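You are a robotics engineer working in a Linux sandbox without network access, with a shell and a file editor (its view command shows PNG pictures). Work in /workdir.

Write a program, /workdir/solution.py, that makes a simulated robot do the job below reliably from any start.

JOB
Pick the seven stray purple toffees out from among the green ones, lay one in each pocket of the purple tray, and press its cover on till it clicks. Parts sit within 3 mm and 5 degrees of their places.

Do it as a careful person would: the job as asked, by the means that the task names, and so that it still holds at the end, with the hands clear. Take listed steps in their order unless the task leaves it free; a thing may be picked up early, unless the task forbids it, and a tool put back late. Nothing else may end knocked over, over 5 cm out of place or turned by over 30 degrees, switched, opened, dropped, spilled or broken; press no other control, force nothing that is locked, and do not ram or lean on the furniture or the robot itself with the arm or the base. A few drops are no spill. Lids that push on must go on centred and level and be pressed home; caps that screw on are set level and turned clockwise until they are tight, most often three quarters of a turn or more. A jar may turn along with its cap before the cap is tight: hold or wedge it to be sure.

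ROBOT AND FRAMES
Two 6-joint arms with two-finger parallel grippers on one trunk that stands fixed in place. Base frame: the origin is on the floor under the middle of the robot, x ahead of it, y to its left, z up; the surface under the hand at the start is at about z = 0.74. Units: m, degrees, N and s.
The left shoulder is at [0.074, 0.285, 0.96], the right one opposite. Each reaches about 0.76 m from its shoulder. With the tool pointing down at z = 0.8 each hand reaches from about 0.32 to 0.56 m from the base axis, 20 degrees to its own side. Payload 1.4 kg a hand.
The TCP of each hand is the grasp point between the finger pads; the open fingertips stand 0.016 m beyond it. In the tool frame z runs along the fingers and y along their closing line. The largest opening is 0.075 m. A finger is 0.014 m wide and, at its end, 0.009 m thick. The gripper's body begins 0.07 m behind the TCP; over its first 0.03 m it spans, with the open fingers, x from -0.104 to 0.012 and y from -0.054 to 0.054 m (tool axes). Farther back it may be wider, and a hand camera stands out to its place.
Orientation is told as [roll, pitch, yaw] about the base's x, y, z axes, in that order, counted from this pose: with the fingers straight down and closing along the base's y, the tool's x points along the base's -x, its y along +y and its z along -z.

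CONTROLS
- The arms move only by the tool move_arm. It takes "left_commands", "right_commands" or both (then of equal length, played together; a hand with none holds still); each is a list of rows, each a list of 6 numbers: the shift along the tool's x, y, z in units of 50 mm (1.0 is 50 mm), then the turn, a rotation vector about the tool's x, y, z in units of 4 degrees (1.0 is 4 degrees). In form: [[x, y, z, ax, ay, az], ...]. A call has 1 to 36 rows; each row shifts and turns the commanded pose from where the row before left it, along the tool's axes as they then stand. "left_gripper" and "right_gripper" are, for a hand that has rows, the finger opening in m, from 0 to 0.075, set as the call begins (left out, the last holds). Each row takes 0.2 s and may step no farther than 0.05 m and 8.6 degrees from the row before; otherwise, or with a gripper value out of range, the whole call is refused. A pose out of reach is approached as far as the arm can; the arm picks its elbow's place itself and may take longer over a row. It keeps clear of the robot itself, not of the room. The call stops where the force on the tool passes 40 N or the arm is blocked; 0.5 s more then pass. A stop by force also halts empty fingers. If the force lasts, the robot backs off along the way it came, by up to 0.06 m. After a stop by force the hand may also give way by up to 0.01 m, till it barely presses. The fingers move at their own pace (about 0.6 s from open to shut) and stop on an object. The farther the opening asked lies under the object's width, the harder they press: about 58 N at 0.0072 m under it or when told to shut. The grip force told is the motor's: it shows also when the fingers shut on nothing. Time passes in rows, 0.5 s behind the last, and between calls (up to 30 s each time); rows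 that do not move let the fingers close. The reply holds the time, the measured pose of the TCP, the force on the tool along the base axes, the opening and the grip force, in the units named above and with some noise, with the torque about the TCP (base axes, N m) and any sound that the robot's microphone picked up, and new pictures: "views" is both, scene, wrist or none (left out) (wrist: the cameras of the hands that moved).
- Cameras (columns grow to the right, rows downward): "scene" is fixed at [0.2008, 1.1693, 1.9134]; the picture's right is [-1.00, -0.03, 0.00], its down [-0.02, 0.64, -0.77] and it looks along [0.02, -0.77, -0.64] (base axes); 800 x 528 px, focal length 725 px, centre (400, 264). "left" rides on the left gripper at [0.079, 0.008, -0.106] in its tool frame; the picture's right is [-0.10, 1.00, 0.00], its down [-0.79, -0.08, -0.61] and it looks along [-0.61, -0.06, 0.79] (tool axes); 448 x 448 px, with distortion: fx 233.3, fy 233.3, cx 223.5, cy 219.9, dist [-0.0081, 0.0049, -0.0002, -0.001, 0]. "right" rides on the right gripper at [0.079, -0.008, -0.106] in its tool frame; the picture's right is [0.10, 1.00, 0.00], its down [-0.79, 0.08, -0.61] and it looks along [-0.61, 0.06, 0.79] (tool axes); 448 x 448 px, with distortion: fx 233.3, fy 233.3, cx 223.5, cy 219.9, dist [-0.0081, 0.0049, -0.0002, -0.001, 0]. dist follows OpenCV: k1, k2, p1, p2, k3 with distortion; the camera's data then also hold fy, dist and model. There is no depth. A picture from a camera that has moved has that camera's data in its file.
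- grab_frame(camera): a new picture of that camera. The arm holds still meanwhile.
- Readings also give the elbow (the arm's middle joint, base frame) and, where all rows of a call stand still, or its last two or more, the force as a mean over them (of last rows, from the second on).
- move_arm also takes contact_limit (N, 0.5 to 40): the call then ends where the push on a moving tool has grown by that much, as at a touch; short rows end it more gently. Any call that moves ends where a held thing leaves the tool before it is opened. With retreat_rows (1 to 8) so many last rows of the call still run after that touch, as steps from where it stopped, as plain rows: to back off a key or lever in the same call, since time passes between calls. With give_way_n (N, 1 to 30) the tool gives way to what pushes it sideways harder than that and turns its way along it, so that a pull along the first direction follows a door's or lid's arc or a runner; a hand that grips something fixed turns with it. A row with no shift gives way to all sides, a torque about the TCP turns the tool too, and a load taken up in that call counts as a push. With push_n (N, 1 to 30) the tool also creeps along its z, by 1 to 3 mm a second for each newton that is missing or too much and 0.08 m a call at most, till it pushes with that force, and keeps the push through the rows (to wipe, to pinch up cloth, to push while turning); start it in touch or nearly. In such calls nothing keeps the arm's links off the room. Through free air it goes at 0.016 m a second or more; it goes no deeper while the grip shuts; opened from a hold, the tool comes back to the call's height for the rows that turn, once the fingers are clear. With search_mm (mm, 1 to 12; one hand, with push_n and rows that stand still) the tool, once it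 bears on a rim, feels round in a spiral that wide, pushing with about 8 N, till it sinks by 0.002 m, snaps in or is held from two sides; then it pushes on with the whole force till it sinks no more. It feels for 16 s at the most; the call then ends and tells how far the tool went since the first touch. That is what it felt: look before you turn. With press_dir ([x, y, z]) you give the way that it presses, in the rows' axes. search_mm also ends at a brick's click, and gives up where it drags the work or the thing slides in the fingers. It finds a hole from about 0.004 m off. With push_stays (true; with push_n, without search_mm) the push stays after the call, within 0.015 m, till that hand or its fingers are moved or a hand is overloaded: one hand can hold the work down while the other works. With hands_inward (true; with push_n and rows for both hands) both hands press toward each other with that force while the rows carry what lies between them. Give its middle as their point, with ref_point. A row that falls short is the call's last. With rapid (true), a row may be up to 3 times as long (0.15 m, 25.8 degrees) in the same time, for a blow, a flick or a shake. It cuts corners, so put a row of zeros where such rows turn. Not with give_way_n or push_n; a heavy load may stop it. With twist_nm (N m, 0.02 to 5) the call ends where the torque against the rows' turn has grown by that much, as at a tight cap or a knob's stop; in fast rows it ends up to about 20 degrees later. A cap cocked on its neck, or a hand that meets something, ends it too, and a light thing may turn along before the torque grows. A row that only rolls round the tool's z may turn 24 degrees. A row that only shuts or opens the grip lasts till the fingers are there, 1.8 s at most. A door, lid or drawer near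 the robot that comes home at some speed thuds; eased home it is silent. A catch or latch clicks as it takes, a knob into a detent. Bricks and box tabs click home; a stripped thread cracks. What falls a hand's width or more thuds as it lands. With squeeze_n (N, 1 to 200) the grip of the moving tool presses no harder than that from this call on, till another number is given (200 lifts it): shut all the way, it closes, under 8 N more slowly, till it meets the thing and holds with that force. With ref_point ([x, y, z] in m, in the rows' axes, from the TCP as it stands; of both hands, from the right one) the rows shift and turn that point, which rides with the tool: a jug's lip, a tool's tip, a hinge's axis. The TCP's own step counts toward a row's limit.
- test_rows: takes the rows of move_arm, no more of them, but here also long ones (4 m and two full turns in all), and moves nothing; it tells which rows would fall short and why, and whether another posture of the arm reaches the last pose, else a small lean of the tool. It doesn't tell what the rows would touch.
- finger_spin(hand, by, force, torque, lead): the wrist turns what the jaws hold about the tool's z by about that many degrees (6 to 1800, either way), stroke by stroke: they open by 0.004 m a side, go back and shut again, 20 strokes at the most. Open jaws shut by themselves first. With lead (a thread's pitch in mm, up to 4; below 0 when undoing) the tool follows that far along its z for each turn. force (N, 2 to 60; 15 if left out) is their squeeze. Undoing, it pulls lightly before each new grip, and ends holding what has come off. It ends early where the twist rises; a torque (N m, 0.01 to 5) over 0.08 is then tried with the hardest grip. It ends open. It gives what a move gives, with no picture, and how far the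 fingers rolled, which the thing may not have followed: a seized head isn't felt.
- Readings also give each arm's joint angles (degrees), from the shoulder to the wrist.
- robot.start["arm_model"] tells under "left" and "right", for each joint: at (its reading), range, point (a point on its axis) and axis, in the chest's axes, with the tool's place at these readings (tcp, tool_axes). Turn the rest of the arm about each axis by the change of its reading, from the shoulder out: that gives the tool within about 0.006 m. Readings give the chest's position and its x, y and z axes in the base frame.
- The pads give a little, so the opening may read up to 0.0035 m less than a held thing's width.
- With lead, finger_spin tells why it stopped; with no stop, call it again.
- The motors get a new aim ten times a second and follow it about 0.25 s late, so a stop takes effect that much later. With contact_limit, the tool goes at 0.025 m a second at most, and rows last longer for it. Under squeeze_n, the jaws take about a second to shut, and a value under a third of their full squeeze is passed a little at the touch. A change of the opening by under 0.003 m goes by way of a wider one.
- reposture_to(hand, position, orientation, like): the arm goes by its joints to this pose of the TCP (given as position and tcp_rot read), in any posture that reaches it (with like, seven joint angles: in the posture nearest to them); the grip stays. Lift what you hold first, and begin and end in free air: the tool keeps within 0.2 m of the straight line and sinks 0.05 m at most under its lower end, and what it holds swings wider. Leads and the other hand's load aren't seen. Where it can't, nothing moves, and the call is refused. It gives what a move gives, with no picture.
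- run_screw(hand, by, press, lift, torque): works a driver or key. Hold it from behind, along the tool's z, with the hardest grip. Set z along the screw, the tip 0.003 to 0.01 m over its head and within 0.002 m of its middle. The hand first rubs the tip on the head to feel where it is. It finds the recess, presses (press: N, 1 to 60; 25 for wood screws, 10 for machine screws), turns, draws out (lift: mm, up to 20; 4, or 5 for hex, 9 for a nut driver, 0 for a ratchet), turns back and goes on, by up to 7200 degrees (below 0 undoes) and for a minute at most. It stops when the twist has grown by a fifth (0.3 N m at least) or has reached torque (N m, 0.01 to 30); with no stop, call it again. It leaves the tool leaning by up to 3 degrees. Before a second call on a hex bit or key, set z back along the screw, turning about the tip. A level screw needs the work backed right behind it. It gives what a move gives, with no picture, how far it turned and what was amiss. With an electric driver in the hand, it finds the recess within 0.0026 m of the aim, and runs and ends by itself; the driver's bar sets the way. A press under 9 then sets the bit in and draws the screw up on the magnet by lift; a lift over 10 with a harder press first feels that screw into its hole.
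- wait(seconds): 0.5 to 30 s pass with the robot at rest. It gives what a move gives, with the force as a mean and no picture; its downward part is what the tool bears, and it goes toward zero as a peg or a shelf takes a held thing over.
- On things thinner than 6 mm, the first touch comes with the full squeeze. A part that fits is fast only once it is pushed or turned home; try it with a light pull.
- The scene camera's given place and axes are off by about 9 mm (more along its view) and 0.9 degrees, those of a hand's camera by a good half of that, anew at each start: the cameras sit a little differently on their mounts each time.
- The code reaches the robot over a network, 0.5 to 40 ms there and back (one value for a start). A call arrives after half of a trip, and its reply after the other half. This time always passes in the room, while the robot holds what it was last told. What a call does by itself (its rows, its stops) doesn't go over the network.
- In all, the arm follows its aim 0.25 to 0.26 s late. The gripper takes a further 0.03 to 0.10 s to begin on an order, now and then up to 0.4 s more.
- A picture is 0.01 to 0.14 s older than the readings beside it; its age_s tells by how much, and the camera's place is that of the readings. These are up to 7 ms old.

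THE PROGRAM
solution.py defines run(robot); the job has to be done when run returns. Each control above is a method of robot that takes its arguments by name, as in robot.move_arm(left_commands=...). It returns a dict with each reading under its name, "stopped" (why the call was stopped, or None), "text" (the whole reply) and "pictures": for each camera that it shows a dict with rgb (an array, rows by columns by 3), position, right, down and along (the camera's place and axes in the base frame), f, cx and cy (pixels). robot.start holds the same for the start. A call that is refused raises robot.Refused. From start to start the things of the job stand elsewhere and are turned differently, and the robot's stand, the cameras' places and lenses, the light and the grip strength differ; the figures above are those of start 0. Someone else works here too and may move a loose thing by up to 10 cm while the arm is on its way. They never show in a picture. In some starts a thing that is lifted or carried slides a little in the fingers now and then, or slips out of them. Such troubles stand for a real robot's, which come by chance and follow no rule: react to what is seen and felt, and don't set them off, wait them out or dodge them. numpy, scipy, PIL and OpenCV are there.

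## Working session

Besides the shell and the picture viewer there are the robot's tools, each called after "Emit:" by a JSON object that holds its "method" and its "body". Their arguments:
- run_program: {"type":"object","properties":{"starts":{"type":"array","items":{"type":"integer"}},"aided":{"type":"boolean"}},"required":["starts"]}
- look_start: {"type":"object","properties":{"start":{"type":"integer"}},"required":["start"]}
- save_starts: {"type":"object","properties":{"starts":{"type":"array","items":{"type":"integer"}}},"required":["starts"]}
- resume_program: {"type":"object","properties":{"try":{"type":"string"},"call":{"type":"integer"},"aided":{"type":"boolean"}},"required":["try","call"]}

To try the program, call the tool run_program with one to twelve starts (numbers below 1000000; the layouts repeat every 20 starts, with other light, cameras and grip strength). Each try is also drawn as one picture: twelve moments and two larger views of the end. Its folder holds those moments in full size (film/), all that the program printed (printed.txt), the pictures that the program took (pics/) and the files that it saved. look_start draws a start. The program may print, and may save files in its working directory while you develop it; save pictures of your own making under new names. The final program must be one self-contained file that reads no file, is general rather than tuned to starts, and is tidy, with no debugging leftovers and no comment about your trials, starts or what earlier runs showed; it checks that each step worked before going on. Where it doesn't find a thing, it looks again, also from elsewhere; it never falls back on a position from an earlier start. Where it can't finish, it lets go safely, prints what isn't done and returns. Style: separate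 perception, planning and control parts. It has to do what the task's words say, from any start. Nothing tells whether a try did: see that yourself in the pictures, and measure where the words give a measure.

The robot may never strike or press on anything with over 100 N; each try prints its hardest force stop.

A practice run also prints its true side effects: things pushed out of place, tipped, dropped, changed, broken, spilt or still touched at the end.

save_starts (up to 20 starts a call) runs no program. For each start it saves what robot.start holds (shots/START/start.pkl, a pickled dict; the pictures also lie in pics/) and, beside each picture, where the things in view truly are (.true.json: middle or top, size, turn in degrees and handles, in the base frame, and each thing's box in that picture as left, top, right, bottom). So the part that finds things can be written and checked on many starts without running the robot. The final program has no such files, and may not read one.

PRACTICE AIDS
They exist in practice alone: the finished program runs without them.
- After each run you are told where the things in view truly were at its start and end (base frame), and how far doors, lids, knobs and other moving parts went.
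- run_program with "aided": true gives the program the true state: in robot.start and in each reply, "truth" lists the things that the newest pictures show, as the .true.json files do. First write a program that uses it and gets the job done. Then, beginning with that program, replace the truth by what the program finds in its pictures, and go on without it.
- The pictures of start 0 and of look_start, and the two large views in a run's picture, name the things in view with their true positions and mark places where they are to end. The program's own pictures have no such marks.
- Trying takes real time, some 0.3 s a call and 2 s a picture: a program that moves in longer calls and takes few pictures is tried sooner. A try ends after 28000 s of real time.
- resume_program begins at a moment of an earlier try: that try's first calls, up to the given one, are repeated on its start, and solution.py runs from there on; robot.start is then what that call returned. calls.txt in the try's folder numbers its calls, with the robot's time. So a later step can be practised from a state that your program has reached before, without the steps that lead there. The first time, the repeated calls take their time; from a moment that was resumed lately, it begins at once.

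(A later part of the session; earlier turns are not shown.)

```bash
cd /workdir; cat dev/p3.py
```

```text
# ------------------------------------------------------------------- the job

def within(x, y, z, turn):
    """A test for steer: the tool is no farther off than this along and about its own axes."""
    return lambda off: (np.abs(off[:3, 3]) < (x, y, z)).all() and np.linalg.norm(rotvec(off[:3, :3])) < turn


def check(condition, what):
    if not condition:
        raise Setback(what)


def need(found, what):
    check(found is not None, what)
    return found


class Job:
    """The steps of the job, each checked before the next."""

    LEFT_ENTRY = tool_pose((0.32, 0.15, 0.95), -30 * DEG, 10 * DEG)
    PARKED = {"left": tool_pose((0.28, 0.40, 0.98), 0), "right": tool_pose((0.32, -0.38, 0.95), 0)}
    TRAY_LOOKOUTS = [(0.28, -0.33), (0.3, -0.15), (0.43, -0.33), (0.3, -0.5), (0.43, -0.5)]

    def __init__(self, robot):
        self.left, self.right = Hand(robot, "left"), Hand(robot, "right")
        self.active = self.left
        self.tray = None
        self.match_tray = match_tray
        self.empty = set()      # the numbers of the pockets that were seen to be empty
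        self.seated = {}        # the poses of the toffees in the pockets, in the tray's frame, by their numbers
        self.wrapper = Wrapper()
        self.bins = {}          # the bin's pose as each hand saw it last
        self.tray_drawn, self.bin_drawn = 0.0, False
        self.loose = []         # the other purple toffees; their poses, like the next ones, are in the bin's frame
        self.tried = []         # a toffee's pose for each turn that it has had
        self.failed = []        # the poses of the tool in which grips failed

    # The hands

    def work_with(self, hand):
        """Get the other hand out of the way and this one ready."""
        if hand is not self.active:
            if self.active is self.left and self.left.pose()[2, 3] < 0.93:
                self.left.swing(self.LEFT_ENTRY, look=False)
            self.active.swing(self.PARKED[self.active.side], look=False)
            self.active = hand
            if hand is self.left:
                hand.swing(self.LEFT_ENTRY, look=False)
        if not hand.eye.calibrated:
            self.calibrate(hand)
        return hand

    def calibrate(self, hand):
        """Find the fingertips against the bare table until two pictures agree."""
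        inwards = 1 if hand is self.right else -1
        mounts = []
        for y, yaw, lean in ((0.2, 0, 20), (0.25, 10, 25), (0.15, 20, 20), (0.3, -15, 15), (0.1, 25, 25), (0.2, 35, 30),
                             (0.35, 0, 10), (0.3, -30, 20)):
            hand.swing(tool_pose((0.44, -inwards * y, 0.94), inwards * yaw * DEG, lean * DEG), opening=FULL_OPENING)
            mount = find_fingertips(hand.eye.view, hand.eye.mount, hand.read("width"))
            dbg('mount', None if mount is None else mount[:3, 3] / MM)
            if mount is None:
                continue
            for earlier in mounts:
                if np.linalg.norm(gap(earlier, mount)[:3]) < 1.2 * MM:
                    hand.eye.mount, hand.eye.calibrated = moved(earlier, gap(earlier, mount) / 2), True
                    return
            mounts.append(mount)
        raise Setback(f"the {hand.side} fingertips don't show clearly")

    def check_hold(self, hand):
        """Make sure that the load is still there, and note how it sits in the fingers now."""
        check(hand.holds(), "the load slipped out")
        load, thing = hand.load, hand.pose() @ inverse(hand.load.tool)
        if load.first_print is None:
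            thing = follow_held_cover(hand.eye, thing)
        elif hand.past_plate(hand.pose()) > -5 * MM:
            thing = follow_held_toffee(hand.eye, thing, load.first_print)
        load.tool = inverse(need(thing, "the load has shifted")) @ hand.pose()

    def release(self, hand):
        hand.grip(hand.read("width") + 6.5 * MM, look=False)
        hand.load = None
        hand.rise(LIFT, look=False)

    def set_down(self, hand, tool):
        """Lower the load from above this pose of the tool until it lies, and let go."""
        hand.go(shifted(tool, z=20 * MM), look=False)
        hand.nudge(gap(hand.pose(), shifted(tool, z=-1 * MM)), step=0.008, look=False)
        self.release(hand)

    def recover(self):
        """Put back what is held, and get the hand up out of the way."""
        hand = self.active
        if hand.holds() and hand.load is not None:
            taken_at = hand.as_believed(hand.load.taken_at)
            if apart(hand.pose(), taken_at) > 12 * MM:
                hand.rise(max(taken_at[2, 3] + LIFT - hand.pose()[2, 3], 0), look=False)
                hand.swing(shifted(taken_at, z=COVER_LIFT if hand.load.first_print is None else LIFT), look=False)
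            self.set_down(hand, taken_at)
        elif hand.holds():
            self.release(hand)
        hand.load = None
        if hand.pose()[2, 3] < 0.82:
            hand.rise(0.835 - hand.pose()[2, 3], look=False)

    # Looking

    def look_at(self, hand, target, distance, **options):
        """Take a picture of the target; False if there is no pose for it."""
        tool = viewpoint(self.work_with(hand), np.asarray(target), distance, **options)
        if tool is not None:
            hand.swing(tool, opening=None if hand.load else 4 * MM)
        return tool is not None

    def lookouts(self, near):
        """Spots all over the table, nearest first. They end at the tray, since a wall may stand close to its right."""
        spots = product((0.27, 0.42), self.tray[1, 3] + np.array([0, 0.15, 0.3, 0.45]))
        return sorted(spots, key=lambda spot: np.linalg.norm(spot - near))

    def locate_tray(self):
        spots = self.TRAY_LOOKOUTS if self.tray is None else [self.tray[:2, 3]] + self.lookouts(self.tray[:2, 3])[:3]
        for x, y in spots:
            if self.look_at(self.right, (x, y, TABLE_Z), 0.3, leans=(-15, -5, 5, 15, 25)):
                tray = find_tray(self.right.eye, self.match_tray, (x, y), 0.2)
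                if tray is not None:
                    self.tray = tray
                    return
        raise Setback("the tray is not to be seen")

    def follow_tray(self):
        """Bring the tray's pose up to date by the newest picture, which may be a close one."""
        self.tray = need(follow_tray(self.right.eye, self.match_tray, self.tray, close=True), "the tray has moved")

    def follow_seated(self, number):
        """Bring a seated toffee's pose up to date by the newest picture; False if it doesn't show."""
        seat, last_seen = self.tray @ SEATS[number], self.tray @ self.seated.get(number, SEATS[number])
        toffee = follow_seated_toffee(self.right.eye, self.wrapper, seat, last_seen)
        if toffee is not None:
            self.seated[number] = inverse(self.tray) @ toffee
            dbg('OFFSET', number, self.off_centre(number) / [MM, MM, DEG])
        return toffee is not None

    def judge_pocket(self, number):
        """Note what the newest picture shows in the pocket; False if that is unclear."""
        if is_bare(self.right.eye, self.tray @ SEATS[number]):
            self.empty.add(number)
            self.seated.pop(number, None)
            return True
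        self.empty.discard(number)
        return self.follow_seated(number)

    def loose_on_tray(self):
        """The toffees that the newest picture shows on the tray, but in no pocket."""
        eye, seated = self.right.eye, [self.tray @ toffee for toffee in self.seated.values()]
        return [toffee for toffee in find_toffees(eye, self.wrapper, self.tray[:3, 3], 0.13, TABLE_Z + DECK_H + 4 * MM)
                if not any(coincide(eye.seen_at_height(toffee, other[2, 3]), other, 12 * MM, 20 * DEG)
                           for other in seated)]

    def inspect_tray(self):
        """Look into every pocket, from elsewhere too if one is unclear. Returns the toffees loose on the tray."""
        if self.tray is None:
            self.locate_tray()
        unclear = list(range(len(SEATS)))
        for attempt, leans in enumerate(((-15, -10, -5, 0, 10), (-20, -15, -5, 5), (-5, 5, 15), (10, 20, 0))):
            target = self.tray @ SEATS[unclear[attempt % len(unclear)]] if len(unclear) < len(SEATS) else self.tray
            check(self.look_at(self.right, target[:3, 3], 0.245, leans=leans, rise=0.4), "the tray is out of reach")
            tray = follow_tray(self.right.eye, self.match_tray, self.tray)
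            if tray is None:
                self.locate_tray()
                continue
            self.tray = tray
            unclear = [number for number in unclear if not self.judge_pocket(number)]
            dbg('POCKETS', sorted(self.empty), sorted(self.seated), unclear)
            if not unclear:
                break
        self.seated = {number: toffee for number, toffee in self.seated.items() if number not in unclear}
        return self.loose_on_tray()

    def pockets(self):
        """The empty pockets as (cost, pose). Those nearest the plate come first, since fewer grips suit them.

        If none shows, they are those that a loose toffee hides.
        """
        numbers = self.empty or set(range(len(SEATS))) - set(self.seated)
        poses = sorted((self.tray @ SEATS[number] for number in numbers), key=lambda pocket: pocket[0, 3])
        return [(80 * (pocket[0, 3] - poses[0][0, 3]), pocket) for pocket in poses]

    def note_toffees(self, found):
        for toffee in found:
            toffee = inverse(self.bins[self.right]) @ toffee
            self.loose = [other for other in self.loose if apart(other, toffee) > 25 * MM] + [toffee]

    def locate_bin(self):
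        """Search for the bin, beginning where it was last seen or else beside the tray."""
        likely = self.bins.get(self.right, shifted(self.tray, 0.06, 0.32))[:2, 3]
        for x, y in [likely - (0, 0.04)] + self.lookouts(likely):
            if self.look_at(self.right, (x, y, LYING_Z), 0.3, rise=0.25):
                guess = flat_pose(x, y + 0.04, TABLE_Z, -90 * DEG)
                found = find_bin(self.right.eye, guess, 0.15, 40 * DEG, three_walls_show)
                if found is not None:
                    self.bins[self.right] = found
                    return
        raise Setback("the bin is not to be seen")

    def bin_for(self, hand):
        return self.bins.get(hand, self.bins[self.right])

    def follow_bin(self, hand, reach=50 * MM):
        """Bring the bin's pose up to date by the hand's newest picture; False if too little of it shows."""
        found = find_bin(hand.eye, self.bin_for(hand), reach, 8 * DEG)
        if found is not None:
            self.bins[hand] = found
        return found is not None

    def survey(self, on_tray):
        """Look into the bin, then farther round, until as many loose toffees are known as there are pockets to fill."""
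        def look_over(centre, reach):
            self.note_toffees(toffee for toffee in find_toffees(self.right.eye, self.wrapper, centre, reach)
                              if beyond(self.tray, TRAY_HALF, toffee[:3, 3]) > 0)

        self.locate_bin()
        self.loose = []
        self.note_toffees(on_tray)
        middle = self.bins[self.right][:3, 3]
        in_bin = [transform(self.bins[self.right], (x, y, 0))[:2] for x, y in ((-0.07, 0), (0.08, 0.04), (0.08, -0.05))]
        between = (middle[:2] + self.tray[:2, 3]) / 2
        look_over(middle, 0.25)
        for x, y in in_bin + self.lookouts(between):
            if len(self.loose) + len(self.seated) >= len(SEATS):
                break
            if self.look_at(self.right, (x, y, LYING_Z), 0.28, rise=0.33):
                look_over(np.array([x, y]), 0.22)
        for x, y in product((0.07, -0.07), (0.05, -0.05)):
            if not self.loose and self.look_at(self.right, transform(self.tray, (x, y, DECK_H)), 0.23):
                self.tray = need(follow_tray(self.right.eye, self.match_tray, self.tray), "the tray has moved")
                self.note_toffees(self.loose_on_tray())
        check(self.loose, "no more purple toffees are to be seen")

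    def examine(self, hand, toffee):
        """A close look at a loose toffee and the room round it."""
        check(self.look_at(hand, (self.bin_for(hand) @ toffee)[:3, 3], 0.2, rise=0.36), "a toffee is out of reach")
        if beyond(np.eye(4), BIN_HALF, toffee[:3, 3]) < 0.06:
            self.follow_bin(hand)
        toffee = self.bin_for(hand) @ toffee
        found = find_toffees(hand.eye, self.wrapper, toffee[:3, 3], 45 * MM, toffee[2, 3])
        check(found, "a toffee is gone")
        toffee = flattened(min(found, key=lambda other: apart(other, toffee)))
        self.wrapper.learn(hand.eye, toffee)
        return Surroundings(hand.eye, self.bin_for(hand), self.tray, toffee[:3, 3], 0.11, toffee)

    def failed_near(self, toffee):
        return [tool for tool in self.failed if apart(tool, toffee) < 40 * MM]

    def plan(self, hand, toffee, places, most, **options):
        """Examine the toffee and plan its move, shunning the grips that failed; None if it costs too much."""
        def failures(grip):
            return sum(np.linalg.norm(gap(seen.toffee @ grip.entry, tool)[3:]) < 7 * DEG for tool in failed)

        seen = self.examine(hand, toffee)
        failed = [seen.bin @ tool for tool in self.failed_near(toffee)]
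        grips = [grip._replace(cost=grip.cost + 5 * failures(grip))
                 for grip in ranked_grips(seen.toffee, seen, (5 + 2 * len(failed)) * MM)]
        move = plan_move(hand, seen.toffee, grips, places, **options)
        dbg('plan', hand.side, len(grips), most, None if move is None else f"cost {move.cost:.1f} grip {move.grip.cost:.1f} w {move.grip.opening} lean {np.arcsin(-move.grip.tool[2, 0]) / DEG:.0f} tilt {rotvec(move.grip.tool[:3, :3].T @ move.grip.entry[:3, :3])[0] / DEG:.0f} wall {seen.from_walls(finger_points(seen.toffee @ move.grip.entry, move.grip.opening)) / MM:.1f} nb {seen.from_toffees(finger_points(seen.toffee @ move.grip.entry, move.grip.opening)) / MM:.1f}")
        return None if move is None or move.cost > most + 4 * len(failed) else move

    # Making room under the plate

    def draw_tray(self, draw):
        hand, hook = self.right, inverse(self.tray) @ draw.tool

        def aim(height):
            self.follow_tray()
            return shifted(self.tray @ hook, z=height)

        hand.swing(shifted(draw.tool, z=50 * MM), opening=2 * MM)
        hand.go(aim(15 * MM), step=0.015)
        check(hand.steer(lambda: aim(0), within(4 * MM, 4 * MM, 1.5 * MM, 3 * DEG)),
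              "the fingers don't get into a pocket")
        hand.draw(draw.shift, HOOK_SLACK)
        hand.rise(LIFT, look=False)
        self.tray = shifted(self.tray, *draw.shift)

    def draw_tray_out(self):
        """While empty pockets lie so near the plate that the camera can't see into them, draw the tray forward."""
        for _ in range(3):
            before, pockets = self.tray, [pocket for _, pocket in self.pockets()]
            room = pockets[0][0, 3] - PLATE_X if pockets else np.inf
< truncated lines 293-472 >
...ast_plate(tool) > 0]
        hand.swing(lookouts[0] if lookouts else above)
        self.check_hold(hand)
        check(self.follow_bin(hand, 30 * MM), "the bin has moved")
        place = self.bins[hand] @ place
        if lookouts:
            place = roomiest_place_near(place, Surroundings(hand.eye, self.bins[hand], self.tray, place[:3, 3], 0.07))
            hand.go(shifted(place @ hand.load.tool, z=LIFT), look=False)
        self.set_down(hand, place @ hand.load.tool)
        self.loose.append(inverse(self.bins[hand]) @ place)

    def slide(self, hand, draw, extra=0.0):
        """Press the fingertips on a thing and draw it along."""
        hand.go(shifted(draw.tool, z=12 * MM), look=False)
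        hand.nudge(gap(hand.pose(), shifted(draw.tool, z=-4.5 * MM)), step=0.005, look=False)
        hand.draw(draw.shift, extra)
        hand.rise(LIFT, look=False)

    def slide_free(self, hand, toffee, anyhow):
        """Draw the toffee to where it is better to grip, with the fingertips on its back; False if the hand can't."""
        if not presses_on(hand, self.bin_for(hand) @ toffee):
            return False
        seen, hands = self.examine(hand, toffee), (self.right, self.left)
        draw = plan_slide(hand, seen, hands, np.inf if anyhow else grip_cost(seen.toffee, seen, hands))
        dbg('slide', hand.side, draw and draw.shift / MM)
        if draw is None:
            return False
        hand.swing(shifted(draw.tool, z=LIFT), opening=SLIDING_OPENING)
        found = follow_toffee(hand.eye, self.wrapper, seen.toffee)
        check(found is not None or hand.past_plate(hand.pose()) < 0, "a toffee is gone")
        found = seen.toffee if found is None else flattened(found)
        self.slide(hand, draw._replace(tool=found @ inverse(seen.toffee) @ draw.tool))
        self.loose.append(inverse(seen.bin) @ shifted(found, *draw.shift))
        return True

    def turns_had(self, toffee):
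        return sum(apart(toffee, other) < 35 * MM for other in self.tried)

    def move_on(self, toffee):
        """Take the toffee one step towards a pocket. One that is hard to grip waits until the easy ones are gone."""
        def grips(most):
            direct = [partial(self.fill_pocket, toffee, most)]
            by_stages = [partial(self.bring_nearer, hand, toffee, most) for hand in (self.left, self.right)]
            return direct + by_stages if turn % 2 else by_stages + direct

        turn = self.turns_had(toffee)
        self.tried.append(toffee)
        slides = [partial(self.slide_free, hand, toffee, turn % 3 == 0) for hand in (self.right, self.left)]
        if turn > 0:
            steps = slides + grips(60) if turn % 3 == 0 else grips(24) + slides + grips(60)
            check(any(step() for step in steps), "there is no way to grip a toffee")
        elif not self.fill_pocket(toffee, 16):
            self.loose.append(toffee)

    def fill_tray(self):
        """Bring loose toffees to the tray until a look shows one in every pocket."""
        for _ in range(4):
            on_tray = self.inspect_tray()
            if len(self.seated) == len(SEATS):
                return
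            if self.empty and not on_tray:
                self.draw_tray_out()
            self.survey(on_tray)
            self.draw_bin_out()
            for _ in range(20):
                if self.loose and len(self.seated) < len(SEATS):
                    self.loose.sort(key=lambda toffee: (self.turns_had(toffee), self.right.arm.distance(
                        (self.bins[self.right] @ toffee)[:3, 3])))
                    dbg('NEXT', (self.bins[self.right] @ self.loose[0])[:3, 3] / MM, yaw_of(self.bins[self.right] @ self.loose[0]) / DEG, self.turns_had(self.loose[0]))
                    self.move_on(self.loose.pop(0))
        raise Setback("the tray doesn't get full")

    def off_centre(self, number):
        """A seated toffee's shift across and along its pocket, and its turn."""
        off = inverse(SEATS[number]) @ self.seated[number]
        return np.r_[off[:2, 3], wrap(yaw_of(off), np.pi)]

    def askew(self, shift, turn):
        return [number for number in self.seated
                if np.linalg.norm(self.off_centre(number)[:2]) > shift or abs(self.off_centre(number)[2]) > turn]

    def centre_toffee(self, number, pinch):
        """Pinch a seated toffee lightly and shift it to the middle of its pocket."""
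        hand = self.right
        seat = max(both_ways(SEATS[number]), key=lambda way: way[:3, 0] @ self.seated[number][:3, 0])

        def astride(height):
            """The fingers on both sides of the toffee, a little towards the pocket's middle to spare its neighbours."""
            self.follow_tray()
            check(self.follow_seated(number), "a toffee is gone")
            across = np.clip(-0.4 * (inverse(seat) @ self.seated[number])[0, 3], -1 * MM, 1 * MM)
            return shifted(self.tray @ self.seated[number] @ pose(pos=(across, 0, 0)) @ pinch, z=height)

        def centred(height):
            """A toffee that rode up the wall stays tilted in the fingers, and may not show."""
            nonlocal hold
            self.follow_tray()
            if self.follow_seated(number) or hold is None:
                hold = inverse(self.tray @ self.seated[number]) @ hand.pose()
                hold[2, 3] = pinch[2, 3] + height
            return self.tray @ seat @ hold

        dbg('CENTRE', number, np.arcsin(-pinch[2, 0]) / DEG, pinch[:3, 3] / MM)
        hand.swing(shifted(self.tray @ self.seated[number] @ pinch, z=45 * MM), opening=PINCH_OPENING)
        hand.go(astride(14 * MM), step=0.015)
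        hand.steer(partial(astride, 8 * MM), within(3 * MM, 1 * MM, 2 * MM, 2 * DEG), tries=5)
        arrived = apart(hand.pose(), self.tray @ self.seated[number] @ pinch) < 6 * MM
        for height in (0, -1.5 * MM, -3 * MM) if arrived else ():
            hand.steer(partial(astride, height), within(3 * MM, 1.5 * MM, 0.8 * MM, 2 * DEG), tries=5)
            hand.grip(25 * MM, rest=6, squeeze_n=3)
            firm, hold = hand.read("width") > FIRM_PINCH, None
            dbg('PINCH', height / MM, hand.read("width") / MM)
            if firm:
                hand.steer(partial(centred, height), within(0.7 * MM, 0.9 * MM, 3 * MM, 2 * DEG), tries=6)
            hand.grip(PINCH_OPENING, rest=4)
            if firm:
                break
        astride(0)
        hand.rise(LIFT, look=False)

    def slide_back(self, number, pinch):
        """Draw a toffee that rides up its pocket's wall back down. The fingers have room only on its back."""
        hand, press = self.right, shifted(pinch, z=TOFFEE_HALF[2] - finger_points(pinch, 0)[:, 2].min())
        dbg('SLIDE BACK', number, np.arcsin(-pinch[2, 0]) / DEG, pinch[:3, 3] / MM)
        hand.swing(shifted(self.tray @ self.seated[number] @ press, z=40 * MM), opening=SLIDING_OPENING)
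        self.follow_tray()
        self.follow_seated(number)
        toffee, seat = self.tray @ self.seated[number], self.tray @ SEATS[number]
        self.slide(hand, Draw(toffee @ press, seat[:2, 3] - toffee[:2, 3]), 2 * MM)

    def centre_toffees(self):
        """Centre the toffees round by round, each time with another pinch and a little less strictly."""
        for turn, shift in enumerate(np.array([1.8, 2, 2.2, 2.4, 2.5, 2.6, 2.6, 2.6]) * MM):
            self.fill_tray()
            askew = self.askew(shift, 3.5 * DEG)
            if not askew:
                return
            riding = [number for number in askew if abs(self.off_centre(number)[0]) > POCKET_PLAY + 1.5 * MM]
            for number in riding or askew:
                pinches = plan_pinches(self.right, self.tray @ self.seated[number])[:3]
                if pinches:
                    (self.slide_back if riding else self.centre_toffee)(number, pinches[turn % len(pinches)])
        self.fill_tray()

    # The cover

    def search_cover(self):
        """Look for the cover beyond the tray, then on the tray, then farther round."""
        tray_x, tray_y = self.tray[:2, 3]
        for x, y in ((0.52, tray_y), (tray_x, tray_y), (0.4, tray_y), (0.52, tray_y + 0.17), (0.6, tray_y),
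                     (0.35, tray_y + 0.25)):
            if self.look_at(self.right, (x, y, TABLE_Z + HANDLE_H), 0.24, rise=0.33):
                cover = find_cover(self.right.eye, (x, y), 0.2)
                if cover is not None:
                    return flattened(cover)
        return None

    def locate_cover(self):
        return need(self.search_cover(), "the cover is not to be seen")

    def grip_cover(self, cover, grip):
        hand = self.right

        def above(height):
            """With the fingers down at the handle, too little of the cover may show to follow it."""
            nonlocal cover
            found = follow_cover(hand.eye, cover)
            check(found is not None or height == 0, "the cover has moved")
            cover = cover if found is None else found
            return shifted(flattened(cover) @ grip.tool, z=height)

        hand.swing(shifted(cover @ grip.tool, z=38 * MM), opening=grip.opening)
        check(hand.steer(lambda: above(27 * MM), within(4 * MM, 3 * MM, 5 * MM, 2.5 * DEG)), "the hand won't settle")
        hand.nudge(gap(hand.pose(), flattened(cover) @ grip.tool), step=0.01)
        hand.steer(lambda: above(0), within(2 * MM, 2 * MM, 2 * MM, 1.5 * DEG), tries=4)
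        hand.grip(0, rest=6, squeeze_n=45)
        check(hand.holds(), "the grip missed the handle")
        above(0)
        hand.load = Load(inverse(cover) @ hand.pose(), hand.reading())

    def bring_cover_nearer(self, cover):
        hand = self.right
        move = need(plan_cover_relay(hand, cover, self.tray, self.bins[hand]), "the cover is out of reach")
        dbg('cover relay', gap(cover, move.place) / ([MM] * 3 + [DEG] * 3), move.grip.opening, np.arcsin(-move.grip.tool[2, 0]) / DEG)
        self.grip_cover(cover, move.grip)
        tool = move.place @ inverse(cover) @ hand.pose()
        hand.rise(10 * MM, look=False)
        check(hand.holds(), "the load slipped out")
        self.set_down(hand, tool)

    def take_cover(self):
        """Grip the cover across its handle and lift it, after bringing it nearer if need be."""
        for _ in range(4):
            cover = self.locate_cover()
            grip = min(closing_grips(self.right, cover, self.tray), key=lambda grip: grip.cost, default=None)
            if grip is not None:
                self.grip_cover(cover, grip)
                self.right.rise(COVER_LIFT)
                return self.check_hold(self.right)
            self.bring_cover_nearer(cover)
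        raise Setback("the cover is out of reach")

    def push_cover_home(self, place):
        """Push down in small steps until it clicks. While the rim still rests on the deck, shift it over as well."""
        hand, pushed = self.right, 0.0
        hand.sounds.clear()
        hand.nudge(gap(hand.pose(), shifted(self.tray @ place @ hand.load.tool, z=3 * MM)), step=0.004)
        while not any("snap" in sound or "click" in sound for sound in hand.sounds):
            check(pushed < 37 * MM, "the cover didn't click")
            x, y, _, _, _, turn = gap(hand.pose(), self.aim_at_tray(place, 0))
            dbg('off', self.misfit(place, COVER_RIM).ravel() / MM)
            on_deck = self.misfit(place, COVER_RIM)[:, 2].max() > DECK_H - COVER_HOME_H - 0.5 * MM
            check(pushed < 9 * MM or not on_deck, "the cover has caught on the tray's edge")
            push = (x, y, -2 * MM, 0, 0, turn) if on_deck else (0, 0, -4 * MM, 0, 0, 0)
            hand.nudge(push)
            pushed -= push[2]

    def press_cover_on(self):
        """Line the cover up over the tray, push it home and let go."""
        hand, homes = self.right, [(0, shifted(self.tray, z=COVER_HOME_H))]
        home = need(best_place(hand, hand.load.tool, homes, 30 * MM), "the tray is out of reach")
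        place = inverse(self.tray) @ home

        def lined_up(height, tolerance, _):
            off = self.misfit(place, COVER_RIM)
            return np.abs(off[:, :2]).max() < tolerance and np.abs(off[:, 2] - height).max() < 3 * MM

        hand.swing(shifted(home @ hand.load.tool, z=55 * MM))
        hand.go(self.aim_at_tray(place, 26 * MM))
        for height, tolerance in np.array([(17, 1.2), (12, 1.2), (12, 1.6)]) * MM:
            hand.steer(partial(self.aim_at_tray, place, height), partial(lined_up, height, tolerance), tries=4)
        check(np.abs(self.misfit(place, COVER_RIM)[:, :2]).max() < 4 * MM, "the cover won't line up")
        self.push_cover_home(place)
        hand.nudge((0, 0, -4 * MM, 0, 0, 0), look=False)
        hand.rise(-1 * MM, look=False)
        self.release(hand)

    def sees_cover_on(self):
        """Look at the tray, from elsewhere too if the cover doesn't show on it at once."""
        self.look_at(self.right, self.tray[:3, 3], 0.27, leans=(-10, 0, 10))
        with suppress(Setback):
            self.follow_tray()
        if cover_sits_on(self.right.eye, self.tray):
            return True
        with suppress(Setback):
            self.locate_tray()
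        return cover_sits_on(self.right.eye, self.tray)

    def close_tray(self):
        self.match_tray = match_full_tray
        self.take_cover()
        self.deliver(self.press_cover_on)
        if not self.sees_cover_on():
            cover = self.search_cover()
            check(cover is None or apart(cover, self.tray) < 20 * MM, "the cover has come off")
            print("The cover has clicked, but no picture shows clearly that it still sits on the tray.")

    # The whole job

    def persist(self, step, tries):
        """Do the step, and after a setback begin it anew, so many times while no further pocket gets filled.

        A fit that breaks down on a poor picture counts as a setback too.
        """
        left, most_seated = tries, len(self.seated)
        while left > 0:
            try:
                step()
                return True
            except (Setback, ValueError) as setback:
                print("Trying again:", setback)
                with suppress(Setback):
                    self.recover()
            left = tries if len(self.seated) > most_seated else left - 1
            most_seated = max(most_seated, len(self.seated))
        return False

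    def run(self):
        full = (self.persist(self.fill_tray, 10)
                and (self.persist(self.centre_toffees, 3) or self.persist(self.fill_tray, 4)))
        if not full:
            print("Not done:", len(SEATS) - len(self.seated), "pockets lack a toffee, and the cover is off.")
        elif not self.persist(self.close_tray, 6):
            print("Not done: the cover is not pressed on.")
        elif self.askew(3 * MM, 5 * DEG):
            print("Not done: the cover is on, but", len(self.askew(3 * MM, 5 * DEG)), "toffees may lie off centre.")
        else:
            print("Done.")


def run(robot):
    Job(robot).run()
```

```bash
cd /workdir; sed -n 288,470p dev/p3.py
```

```text
    def draw_tray_out(self):
        """While empty pockets lie so near the plate that the camera can't see into them, draw the tray forward."""
        for _ in range(3):
            before, pockets = self.tray, [pocket for _, pocket in self.pockets()]
            room = pockets[0][0, 3] - PLATE_X if pockets else np.inf
            wanted = max(min(70 * MM - room, LONGEST_TRAY_DRAW - self.tray_drawn), 46 * MM - room)
            needed = room < 57 * MM and wanted > 6 * MM
            draw = needed and plan_tray_draw(self.right, before, pockets, self.locate_cover(), wanted)
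            dbg('tray draw', room / MM, draw and draw.shift / MM)
            if not draw:
                return
            self.draw_tray(draw)
            self.inspect_tray()
            self.tray_drawn += apart(before, self.tray)

    def draw_bin_out(self):
        """If toffees lie so near the plate that no hand can grip them, draw the bin forward."""
        toffees = [self.bins[self.right] @ toffee for toffee in self.loose
                   if beyond(np.eye(4), BIN_HALF, toffee[:3, 3]) < 0]
        hidden = [toffee[0, 3] for toffee in toffees if toffee[0, 3] < PLATE_X + 65 * MM
                  and not any(can_grip(hand, shifted(toffee, x=-4 * MM)) for hand in (self.right, self.left))]
        if self.bin_drawn or not hidden:
            return
        cover, wanted = self.locate_cover(), min(PLATE_X + 70 * MM - min(hidden), LONGEST_BIN_DRAW)
        for hand in (self.right, self.left):
            if plan_bin_draw(hand, self.bin_for(hand), cover, wanted) is not None:
                self.look_into_bin(hand)
                draw = need(plan_bin_draw(hand, self.bins[hand], cover, wanted), "the bin has moved")
                dbg('bin draw', hand.side, draw.shift / MM)
                hand.swing(shifted(draw.tool, z=50 * MM), opening=2 * MM, look=False)
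                hand.go(shifted(draw.tool, z=10 * MM), step=0.01, look=False)
                hand.nudge(gap(hand.pose(), draw.tool), step=0.005, look=False)
                self.bin_drawn = True
                hand.draw(draw.shift, HOOK_SLACK)
                hand.rise(50 * MM, look=False)
                self.bins = {hand: shifted(seen, *draw.shift) for hand, seen in self.bins.items()}
                return

    def look_into_bin(self, hand):
        """What the hand sees in the whole bin."""
        middle = transform(self.bin_for(hand), (0.02, 0, LYING_Z - TABLE_Z))
        check(self.look_at(hand, middle, 0.27, rise=0.42) and self.follow_bin(hand, 90 * MM), "the bin has moved")
        return Surroundings(hand.eye, self.bins[hand], self.tray, middle, 0.17)

    # Toffees

    def pick(self, hand, move):
        """Take the toffee and lift it."""
        def aim(tool, height):
            nonlocal toffee
            toffee = flattened(need(follow_toffee(hand.eye, self.wrapper, toffee), "a toffee is gone"))
            return shifted(toffee @ tool, z=height)

        def reach_down(tool):
            if not hand.steer(lambda: aim(tool, 0), within(4 * MM, 2 * slack, 2 * MM, 4 * DEG), tries=3):
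                check(gap(toffee @ tool, hand.pose())[2] < 3.5 * MM, "the fingers met something")

        toffee, grip = move.thing, move.grip
        self.failed.append(inverse(self.bin_for(hand)) @ toffee @ grip.entry)
        slack = (grip.opening - 2 * TOFFEE_HALF[0]) / 4
        lined_up = within(3 * MM, min(slack, 1.8 * MM), 3 * MM, 2.5 * DEG)
        hand.swing(shifted(toffee @ grip.entry, z=LIFT), opening=grip.opening)
        hand.go(aim(grip.entry, 25 * MM), step=0.015)
        check(hand.steer(lambda: aim(grip.entry, 19 * MM), lined_up), "the hand won't settle")
        hand.steer(lambda: aim(grip.entry, 9 * MM), lined_up, tries=3)
        reach_down(grip.entry)
        if grip.entry is not grip.tool:
            halfway = moved(grip.entry, gap(grip.entry, grip.tool) / 2)
            hand.steer(lambda: aim(halfway, 0), lined_up, tries=2)
            hand.grip(34.5 * MM, rest=1, look=False)
            hand.nudge(gap(hand.pose(), toffee @ grip.tool), step=0.004)
            reach_down(grip.tool)
        hand.grip(0, rest=6, squeeze_n=20)
        check(hand.holds() and abs(hand.read("width") - 2 * TOFFEE_HALF[0]) < 3.5 * MM, "the grip missed")
        toffee = need(follow_toffee(hand.eye, self.wrapper, toffee), "the grip missed")
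        hand.load = Load(inverse(toffee) @ hand.pose(), hand.reading(), wrapper_print(hand.eye, toffee))
        self.wrapper.learn(hand.eye, toffee)
        dbg('grip', hand.load.tool[:3, 3] / MM, 'planned', grip.tool[:3, 3] / MM)
        hand.rise(LIFT + 4 * MM)
        self.check_hold(hand)
        toffee = measure_held_toffee(hand.eye, hand.pose() @ inverse(hand.load.tool))
        hand.load.tool, hand.load.first_print = inverse(toffee) @ hand.pose(), wrapper_print(hand.eye, toffee)

    def note_success(self):
        """The last grip has got its toffee to where it was to go."""
        spot = self.failed.pop()
        self.tried = [other for other in self.tried if apart(other, spot) > 40 * MM]

    def aim_at_tray(self, place, height):
        """The right hand's pose that has its load this high above a place on the tray, by the newest picture."""
        self.check_hold(self.right)
        self.follow_tray()
        return shifted(self.tray @ place @ self.right.load.tool, z=height)

    def misfit(self, place, points):
        """How far these points of the right hand's load are from where they belong on the tray."""
        load = self.right.pose() @ inverse(self.right.load.tool)
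        return transform(inverse(self.tray @ place) @ load, points) - points

    def deliver(self, step):
        """Do a step that takes the load to the tray; while the load is still held, look for the tray and try again."""
        for _ in range(2):
            try:
                return step()
            except Setback as setback:
                check(self.right.holds(), str(setback))
                print("Trying again:", setback)
                self.right.rise(max(0.835 - self.right.pose()[2, 3], 0), look=False)
                self.locate_tray()
        return step()

    def put_in_pocket(self):
        """Hold the toffee level over a pocket with the fingertips just clear of the deck, and let go."""
        hand, load = self.right, self.right.load
        if not self.empty:
            self.inspect_tray()
            check(self.empty, "no pocket is empty")
        pocket = need(best_place(hand, load.tool, self.pockets(), RELEASE_OPENING), "no empty pocket is within reach")
        place = inverse(self.tray) @ pocket
        number = min(self.empty, key=lambda number: apart(SEATS[number], place))

        def aim(extra=0.0):
            tool = self.aim_at_tray(place, 0)
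            lowest = finger_points(tool, 2 * TOFFEE_HALF[0])[:, 2].min()
            return shifted(tool, z=max(TABLE_Z + DECK_H + 2 * MM - lowest, 2 * MM) + extra)

        def lined_up(tolerance):
            def test(off):
                misfit = self.misfit(place, np.array([(0, 0, 0), (0, TOFFEE_HALF[1], 0)]))
                turned = np.abs(misfit[1] - misfit[0]).max() / TOFFEE_HALF[1]
                return np.abs(misfit[0, :2]).max() < tolerance and turned < 1.5 * DEG and abs(off[2, 3]) < 2 * tolerance
            return test

        stage = shifted(pocket @ load.tool, z=60 * MM)
        hand.swing(shifted(stage, x=max(25 * MM - hand.past_plate(stage), 0)))
        hand.go(aim(18 * MM), step=0.015)
        hand.steer(lambda: aim(8 * MM), lined_up(2 * MM), tries=3)
        check(hand.steer(aim, lined_up(1 * MM), tries=5) or hand.steer(aim, lined_up(1.6 * MM), tries=5),
              "the hand won't settle over the pocket")
        dbg('misfit', self.misfit(place, np.zeros(3)) / MM, 'way', yaw_of(place) / DEG, 'lean', np.arcsin(-load.tool[2, 0]) / DEG, 'tips', (finger_points(hand.pose(), 0.031)[:, 2].min() - 0.754) / MM)
        hand.grip(hand.read("width") + 6 * MM)
        hand.load = None
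        self.empty.remove(number)
        self.follow_tray()
        dbg('RELEASED', number)
        landed = self.follow_seated(number)
        hand.rise(LIFT, look=False)
        check(landed, "a toffee doesn't show in its pocket")

    def fill_pocket(self, toffee, most):
        """Take the toffee to an empty pocket with the right hand; False if every way costs more than most."""
        hand = self.right
        move = can_grip(hand, self.bins[hand] @ toffee) and self.plan(hand, toffee, self.pockets(), most)
        if move:
            self.pick(hand, move)
            self.deliver(self.put_in_pocket)
            self.note_success()
        return bool(move)

    def bring_nearer(self, hand, toffee, most):
        """Lay the toffee on a clear place where the right hand can grip it well; False if the hand can't."""
        def has_room(tool):
            return (seen.room(finger_points(tool, RELEASE_OPENING)) > -1 * MM
                    and seen.clears_stand(body_points(tool, RELEASE_OPENING)))

        if not can_grip(hand, self.bin_for(hand) @ toffee):
            return False
        seen = self.look_into_bin(hand)
        places = clear_places(seen, self.right, self.bins[self.right], self.pockets())
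        dbg('places', [(round(c), (p[:2, 3] / MM).round().astype(int).tolist(), round(yaw_of(p) / DEG)) for c, p in places])
        places = [(cost + 8 * len(self.failed_near(place)), seen.bin @ place) for cost, place in places]
        move = places and self.plan(hand, toffee, places, 2 * most, has_room=has_room)
        if not move:
            return False
        self.pick(hand, move)
        self.lay_in_bin(hand, inverse(seen.bin) @ move.place)
        self.note_success()
        return True

    def lay_in_bin(self, hand, place):
        """Lay the held toffee on the place, after a look at it past the toffee."""
        above = shifted(self.bins[hand] @ place @ hand.load.tool, z=LIFT + 4 * MM)
        away = flattened(above @ pose(FINGERS_DOWN))[:2, 0]
```

```bash
cd /workdir; ls; ls -d */049* 2>/dev/null | head -20; cat dev/tr.sh; cat dev/e52.py; cat dev/mkx.sh; cat dev/snap.py
```

```text
__pycache__
dev
pics
runs
shots
solution.py
start0
tmp
runs/049_start121
runs/049_start127
runs/049_start141
runs/049_start142
runs/049_start147
runs/049_start148
runs/049_start150
runs/049_start151
runs/049_start153
runs/049_start155
runs/049_start156
runs/049_start157
#!/bin/bash
# tr.sh RUN from to : compact trace between call numbers
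awk -v a=$2 -v b=$3 '/^[0-9]/{on=($1>=a&&$1<=b)} on' /workdir/runs/$1/trace.txt | sed -E 's/fill_tray>|move_on>|<genexpr>>|close_tray>|>follow|>swing|fill_pocket>//g; s/ +/ /g; s/\[ /[/g; s/ \]/]/g; s/ F\[[^]]*\]/&/' | cut -c1-${4:-170}

Pinch=namedtuple('Pinch','tool opening')
def ends_pinches(hand,toffee):
    over_deck = DECK_H - POCKET_FLOOR_H - TOFFEE_HALF[2] + 1 * MM
    tools=[grip_on(h*DEG,l*DEG,over_deck,a*MM) for (l,a),h in product(((-5,0),(-10,0),(0,0),(-15,-2)),(0,180))]
    return [Pinch(t,68*MM) for t in tools if hand.can_work_at(toffee@t,68*MM,30*MM) and hand.past_plate(toffee@t)>3*MM]
def displace(job,n,d,y=0,turn=0):
    h=job.right; t=job.tray@job.seated[n]; p=ends_pinches(h,t)
    if not p: return print('no ends pinch',n)
    p=p[0]
    def aim(z): job.follow_tray(); return shifted(job.tray@job.seated[n]@p.tool,z=z*MM)
    h.swing(shifted(t@p.tool,z=45*MM),opening=p.opening); h.go(aim(14),step=.015)
    for z in (8,-1): h.steer(partial(aim,z),within(2*MM,1.5*MM,.8*MM,2*DEG),tries=4)
    h.grip(0,rest=6,squeeze_n=12)
    def to(z): job.follow_tray(); return shifted(job.tray@SEATS[n]@flat_pose(d*MM,y*MM,0,turn*DEG+np.pi*(job.seated[n][0,0]<0))@p.tool,z=z*MM)
    h.nudge((0,0,9*MM,0,0,0)); h.steer(partial(to,8),within(1*MM,1*MM,1.5*MM,2*DEG),tries=4)
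    h.grip(66*MM,rest=4); h.rise(LIFT,look=False)
def show(job,w): print(w,{n:np.round(job.off_centre(n)/[MM,MM,DEG],1).tolist() for n in sorted(job.seated)},sorted(job.empty))
def run(robot):
    name,cases=eval(open('/workdir/tmp/opt.txt').read())
    job=restore(robot,name)
    job.inspect_tray(); show(job,'first')
    for case in cases:
        try:
            for c in case: displace(job,*c)
        except Setback as e: print('displace',e); job.recover()
        dbg('CASE',case); job.inspect_tray(); show(job,f'displaced {case} call {len(robot.log)-1}')
        print(job.persist(job.centre_toffees,3)); show(job,f'centred call {len(robot.log)-1}')
#!/bin/bash
# mkx.sh exp.py : current code + restore + an experiment that defines run(robot)
cd /workdir; cat dev/p1.py dev/p2.py dev/p3.py dev/restore.py $1 <(grep -v "_Hybrid(robot" dev/harness.py) > solution.py; python3 -m py_compile solution.py
# snap.py RUN N [N..]: the job's state after call N, by replaying with the run's own code
import sys,pickle,numpy as np
run=sys.argv[1]; ns=[int(a) for a in sys.argv[2:]]
g={'__name__':'x'}; exec(compile(open(f'/workdir/runs/{run}/solution.py').read(),'sol','exec'),g)
L=pickle.load(open(f'/workdir/runs/{run}/log.pkl','rb'))
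class Stop(BaseException): pass
class R:
    start=L[0][2]; Refused=KeyError; i=0
    def move_arm(s,**k):
        if s.i in ns:
            d={k:getattr(job,k) for k in 'tray empty seated tray_drawn bin_drawn loose tried failed'.split()}
            d.update(sum=job.wrapper.sum,bins={h.side:b for h,b in job.bins.items()},active=job.active.side,start=L[0][2])
            for h in (job.left,job.right):
                pic=next((l[2]['pictures'][h.side] for l in L[s.i::-1] if h.side in (l[2].get('pictures') or {})),None)
                d[h.side]=dict(command=h.command,reply=h.reply,load=h.load and vars(h.load),pic=pic,eye={k:v for k,v in vars(h.eye).items() if k!='view'})
            pickle.dump(d,open(f'/workdir/tmp/snap_{run}_{s.i}.pkl','wb'))
            if s.i==max(ns): raise Stop
        s.i+=1; return L[s.i][2]
job=g['Job'](R())
try: job.run()
except Stop: pass
```

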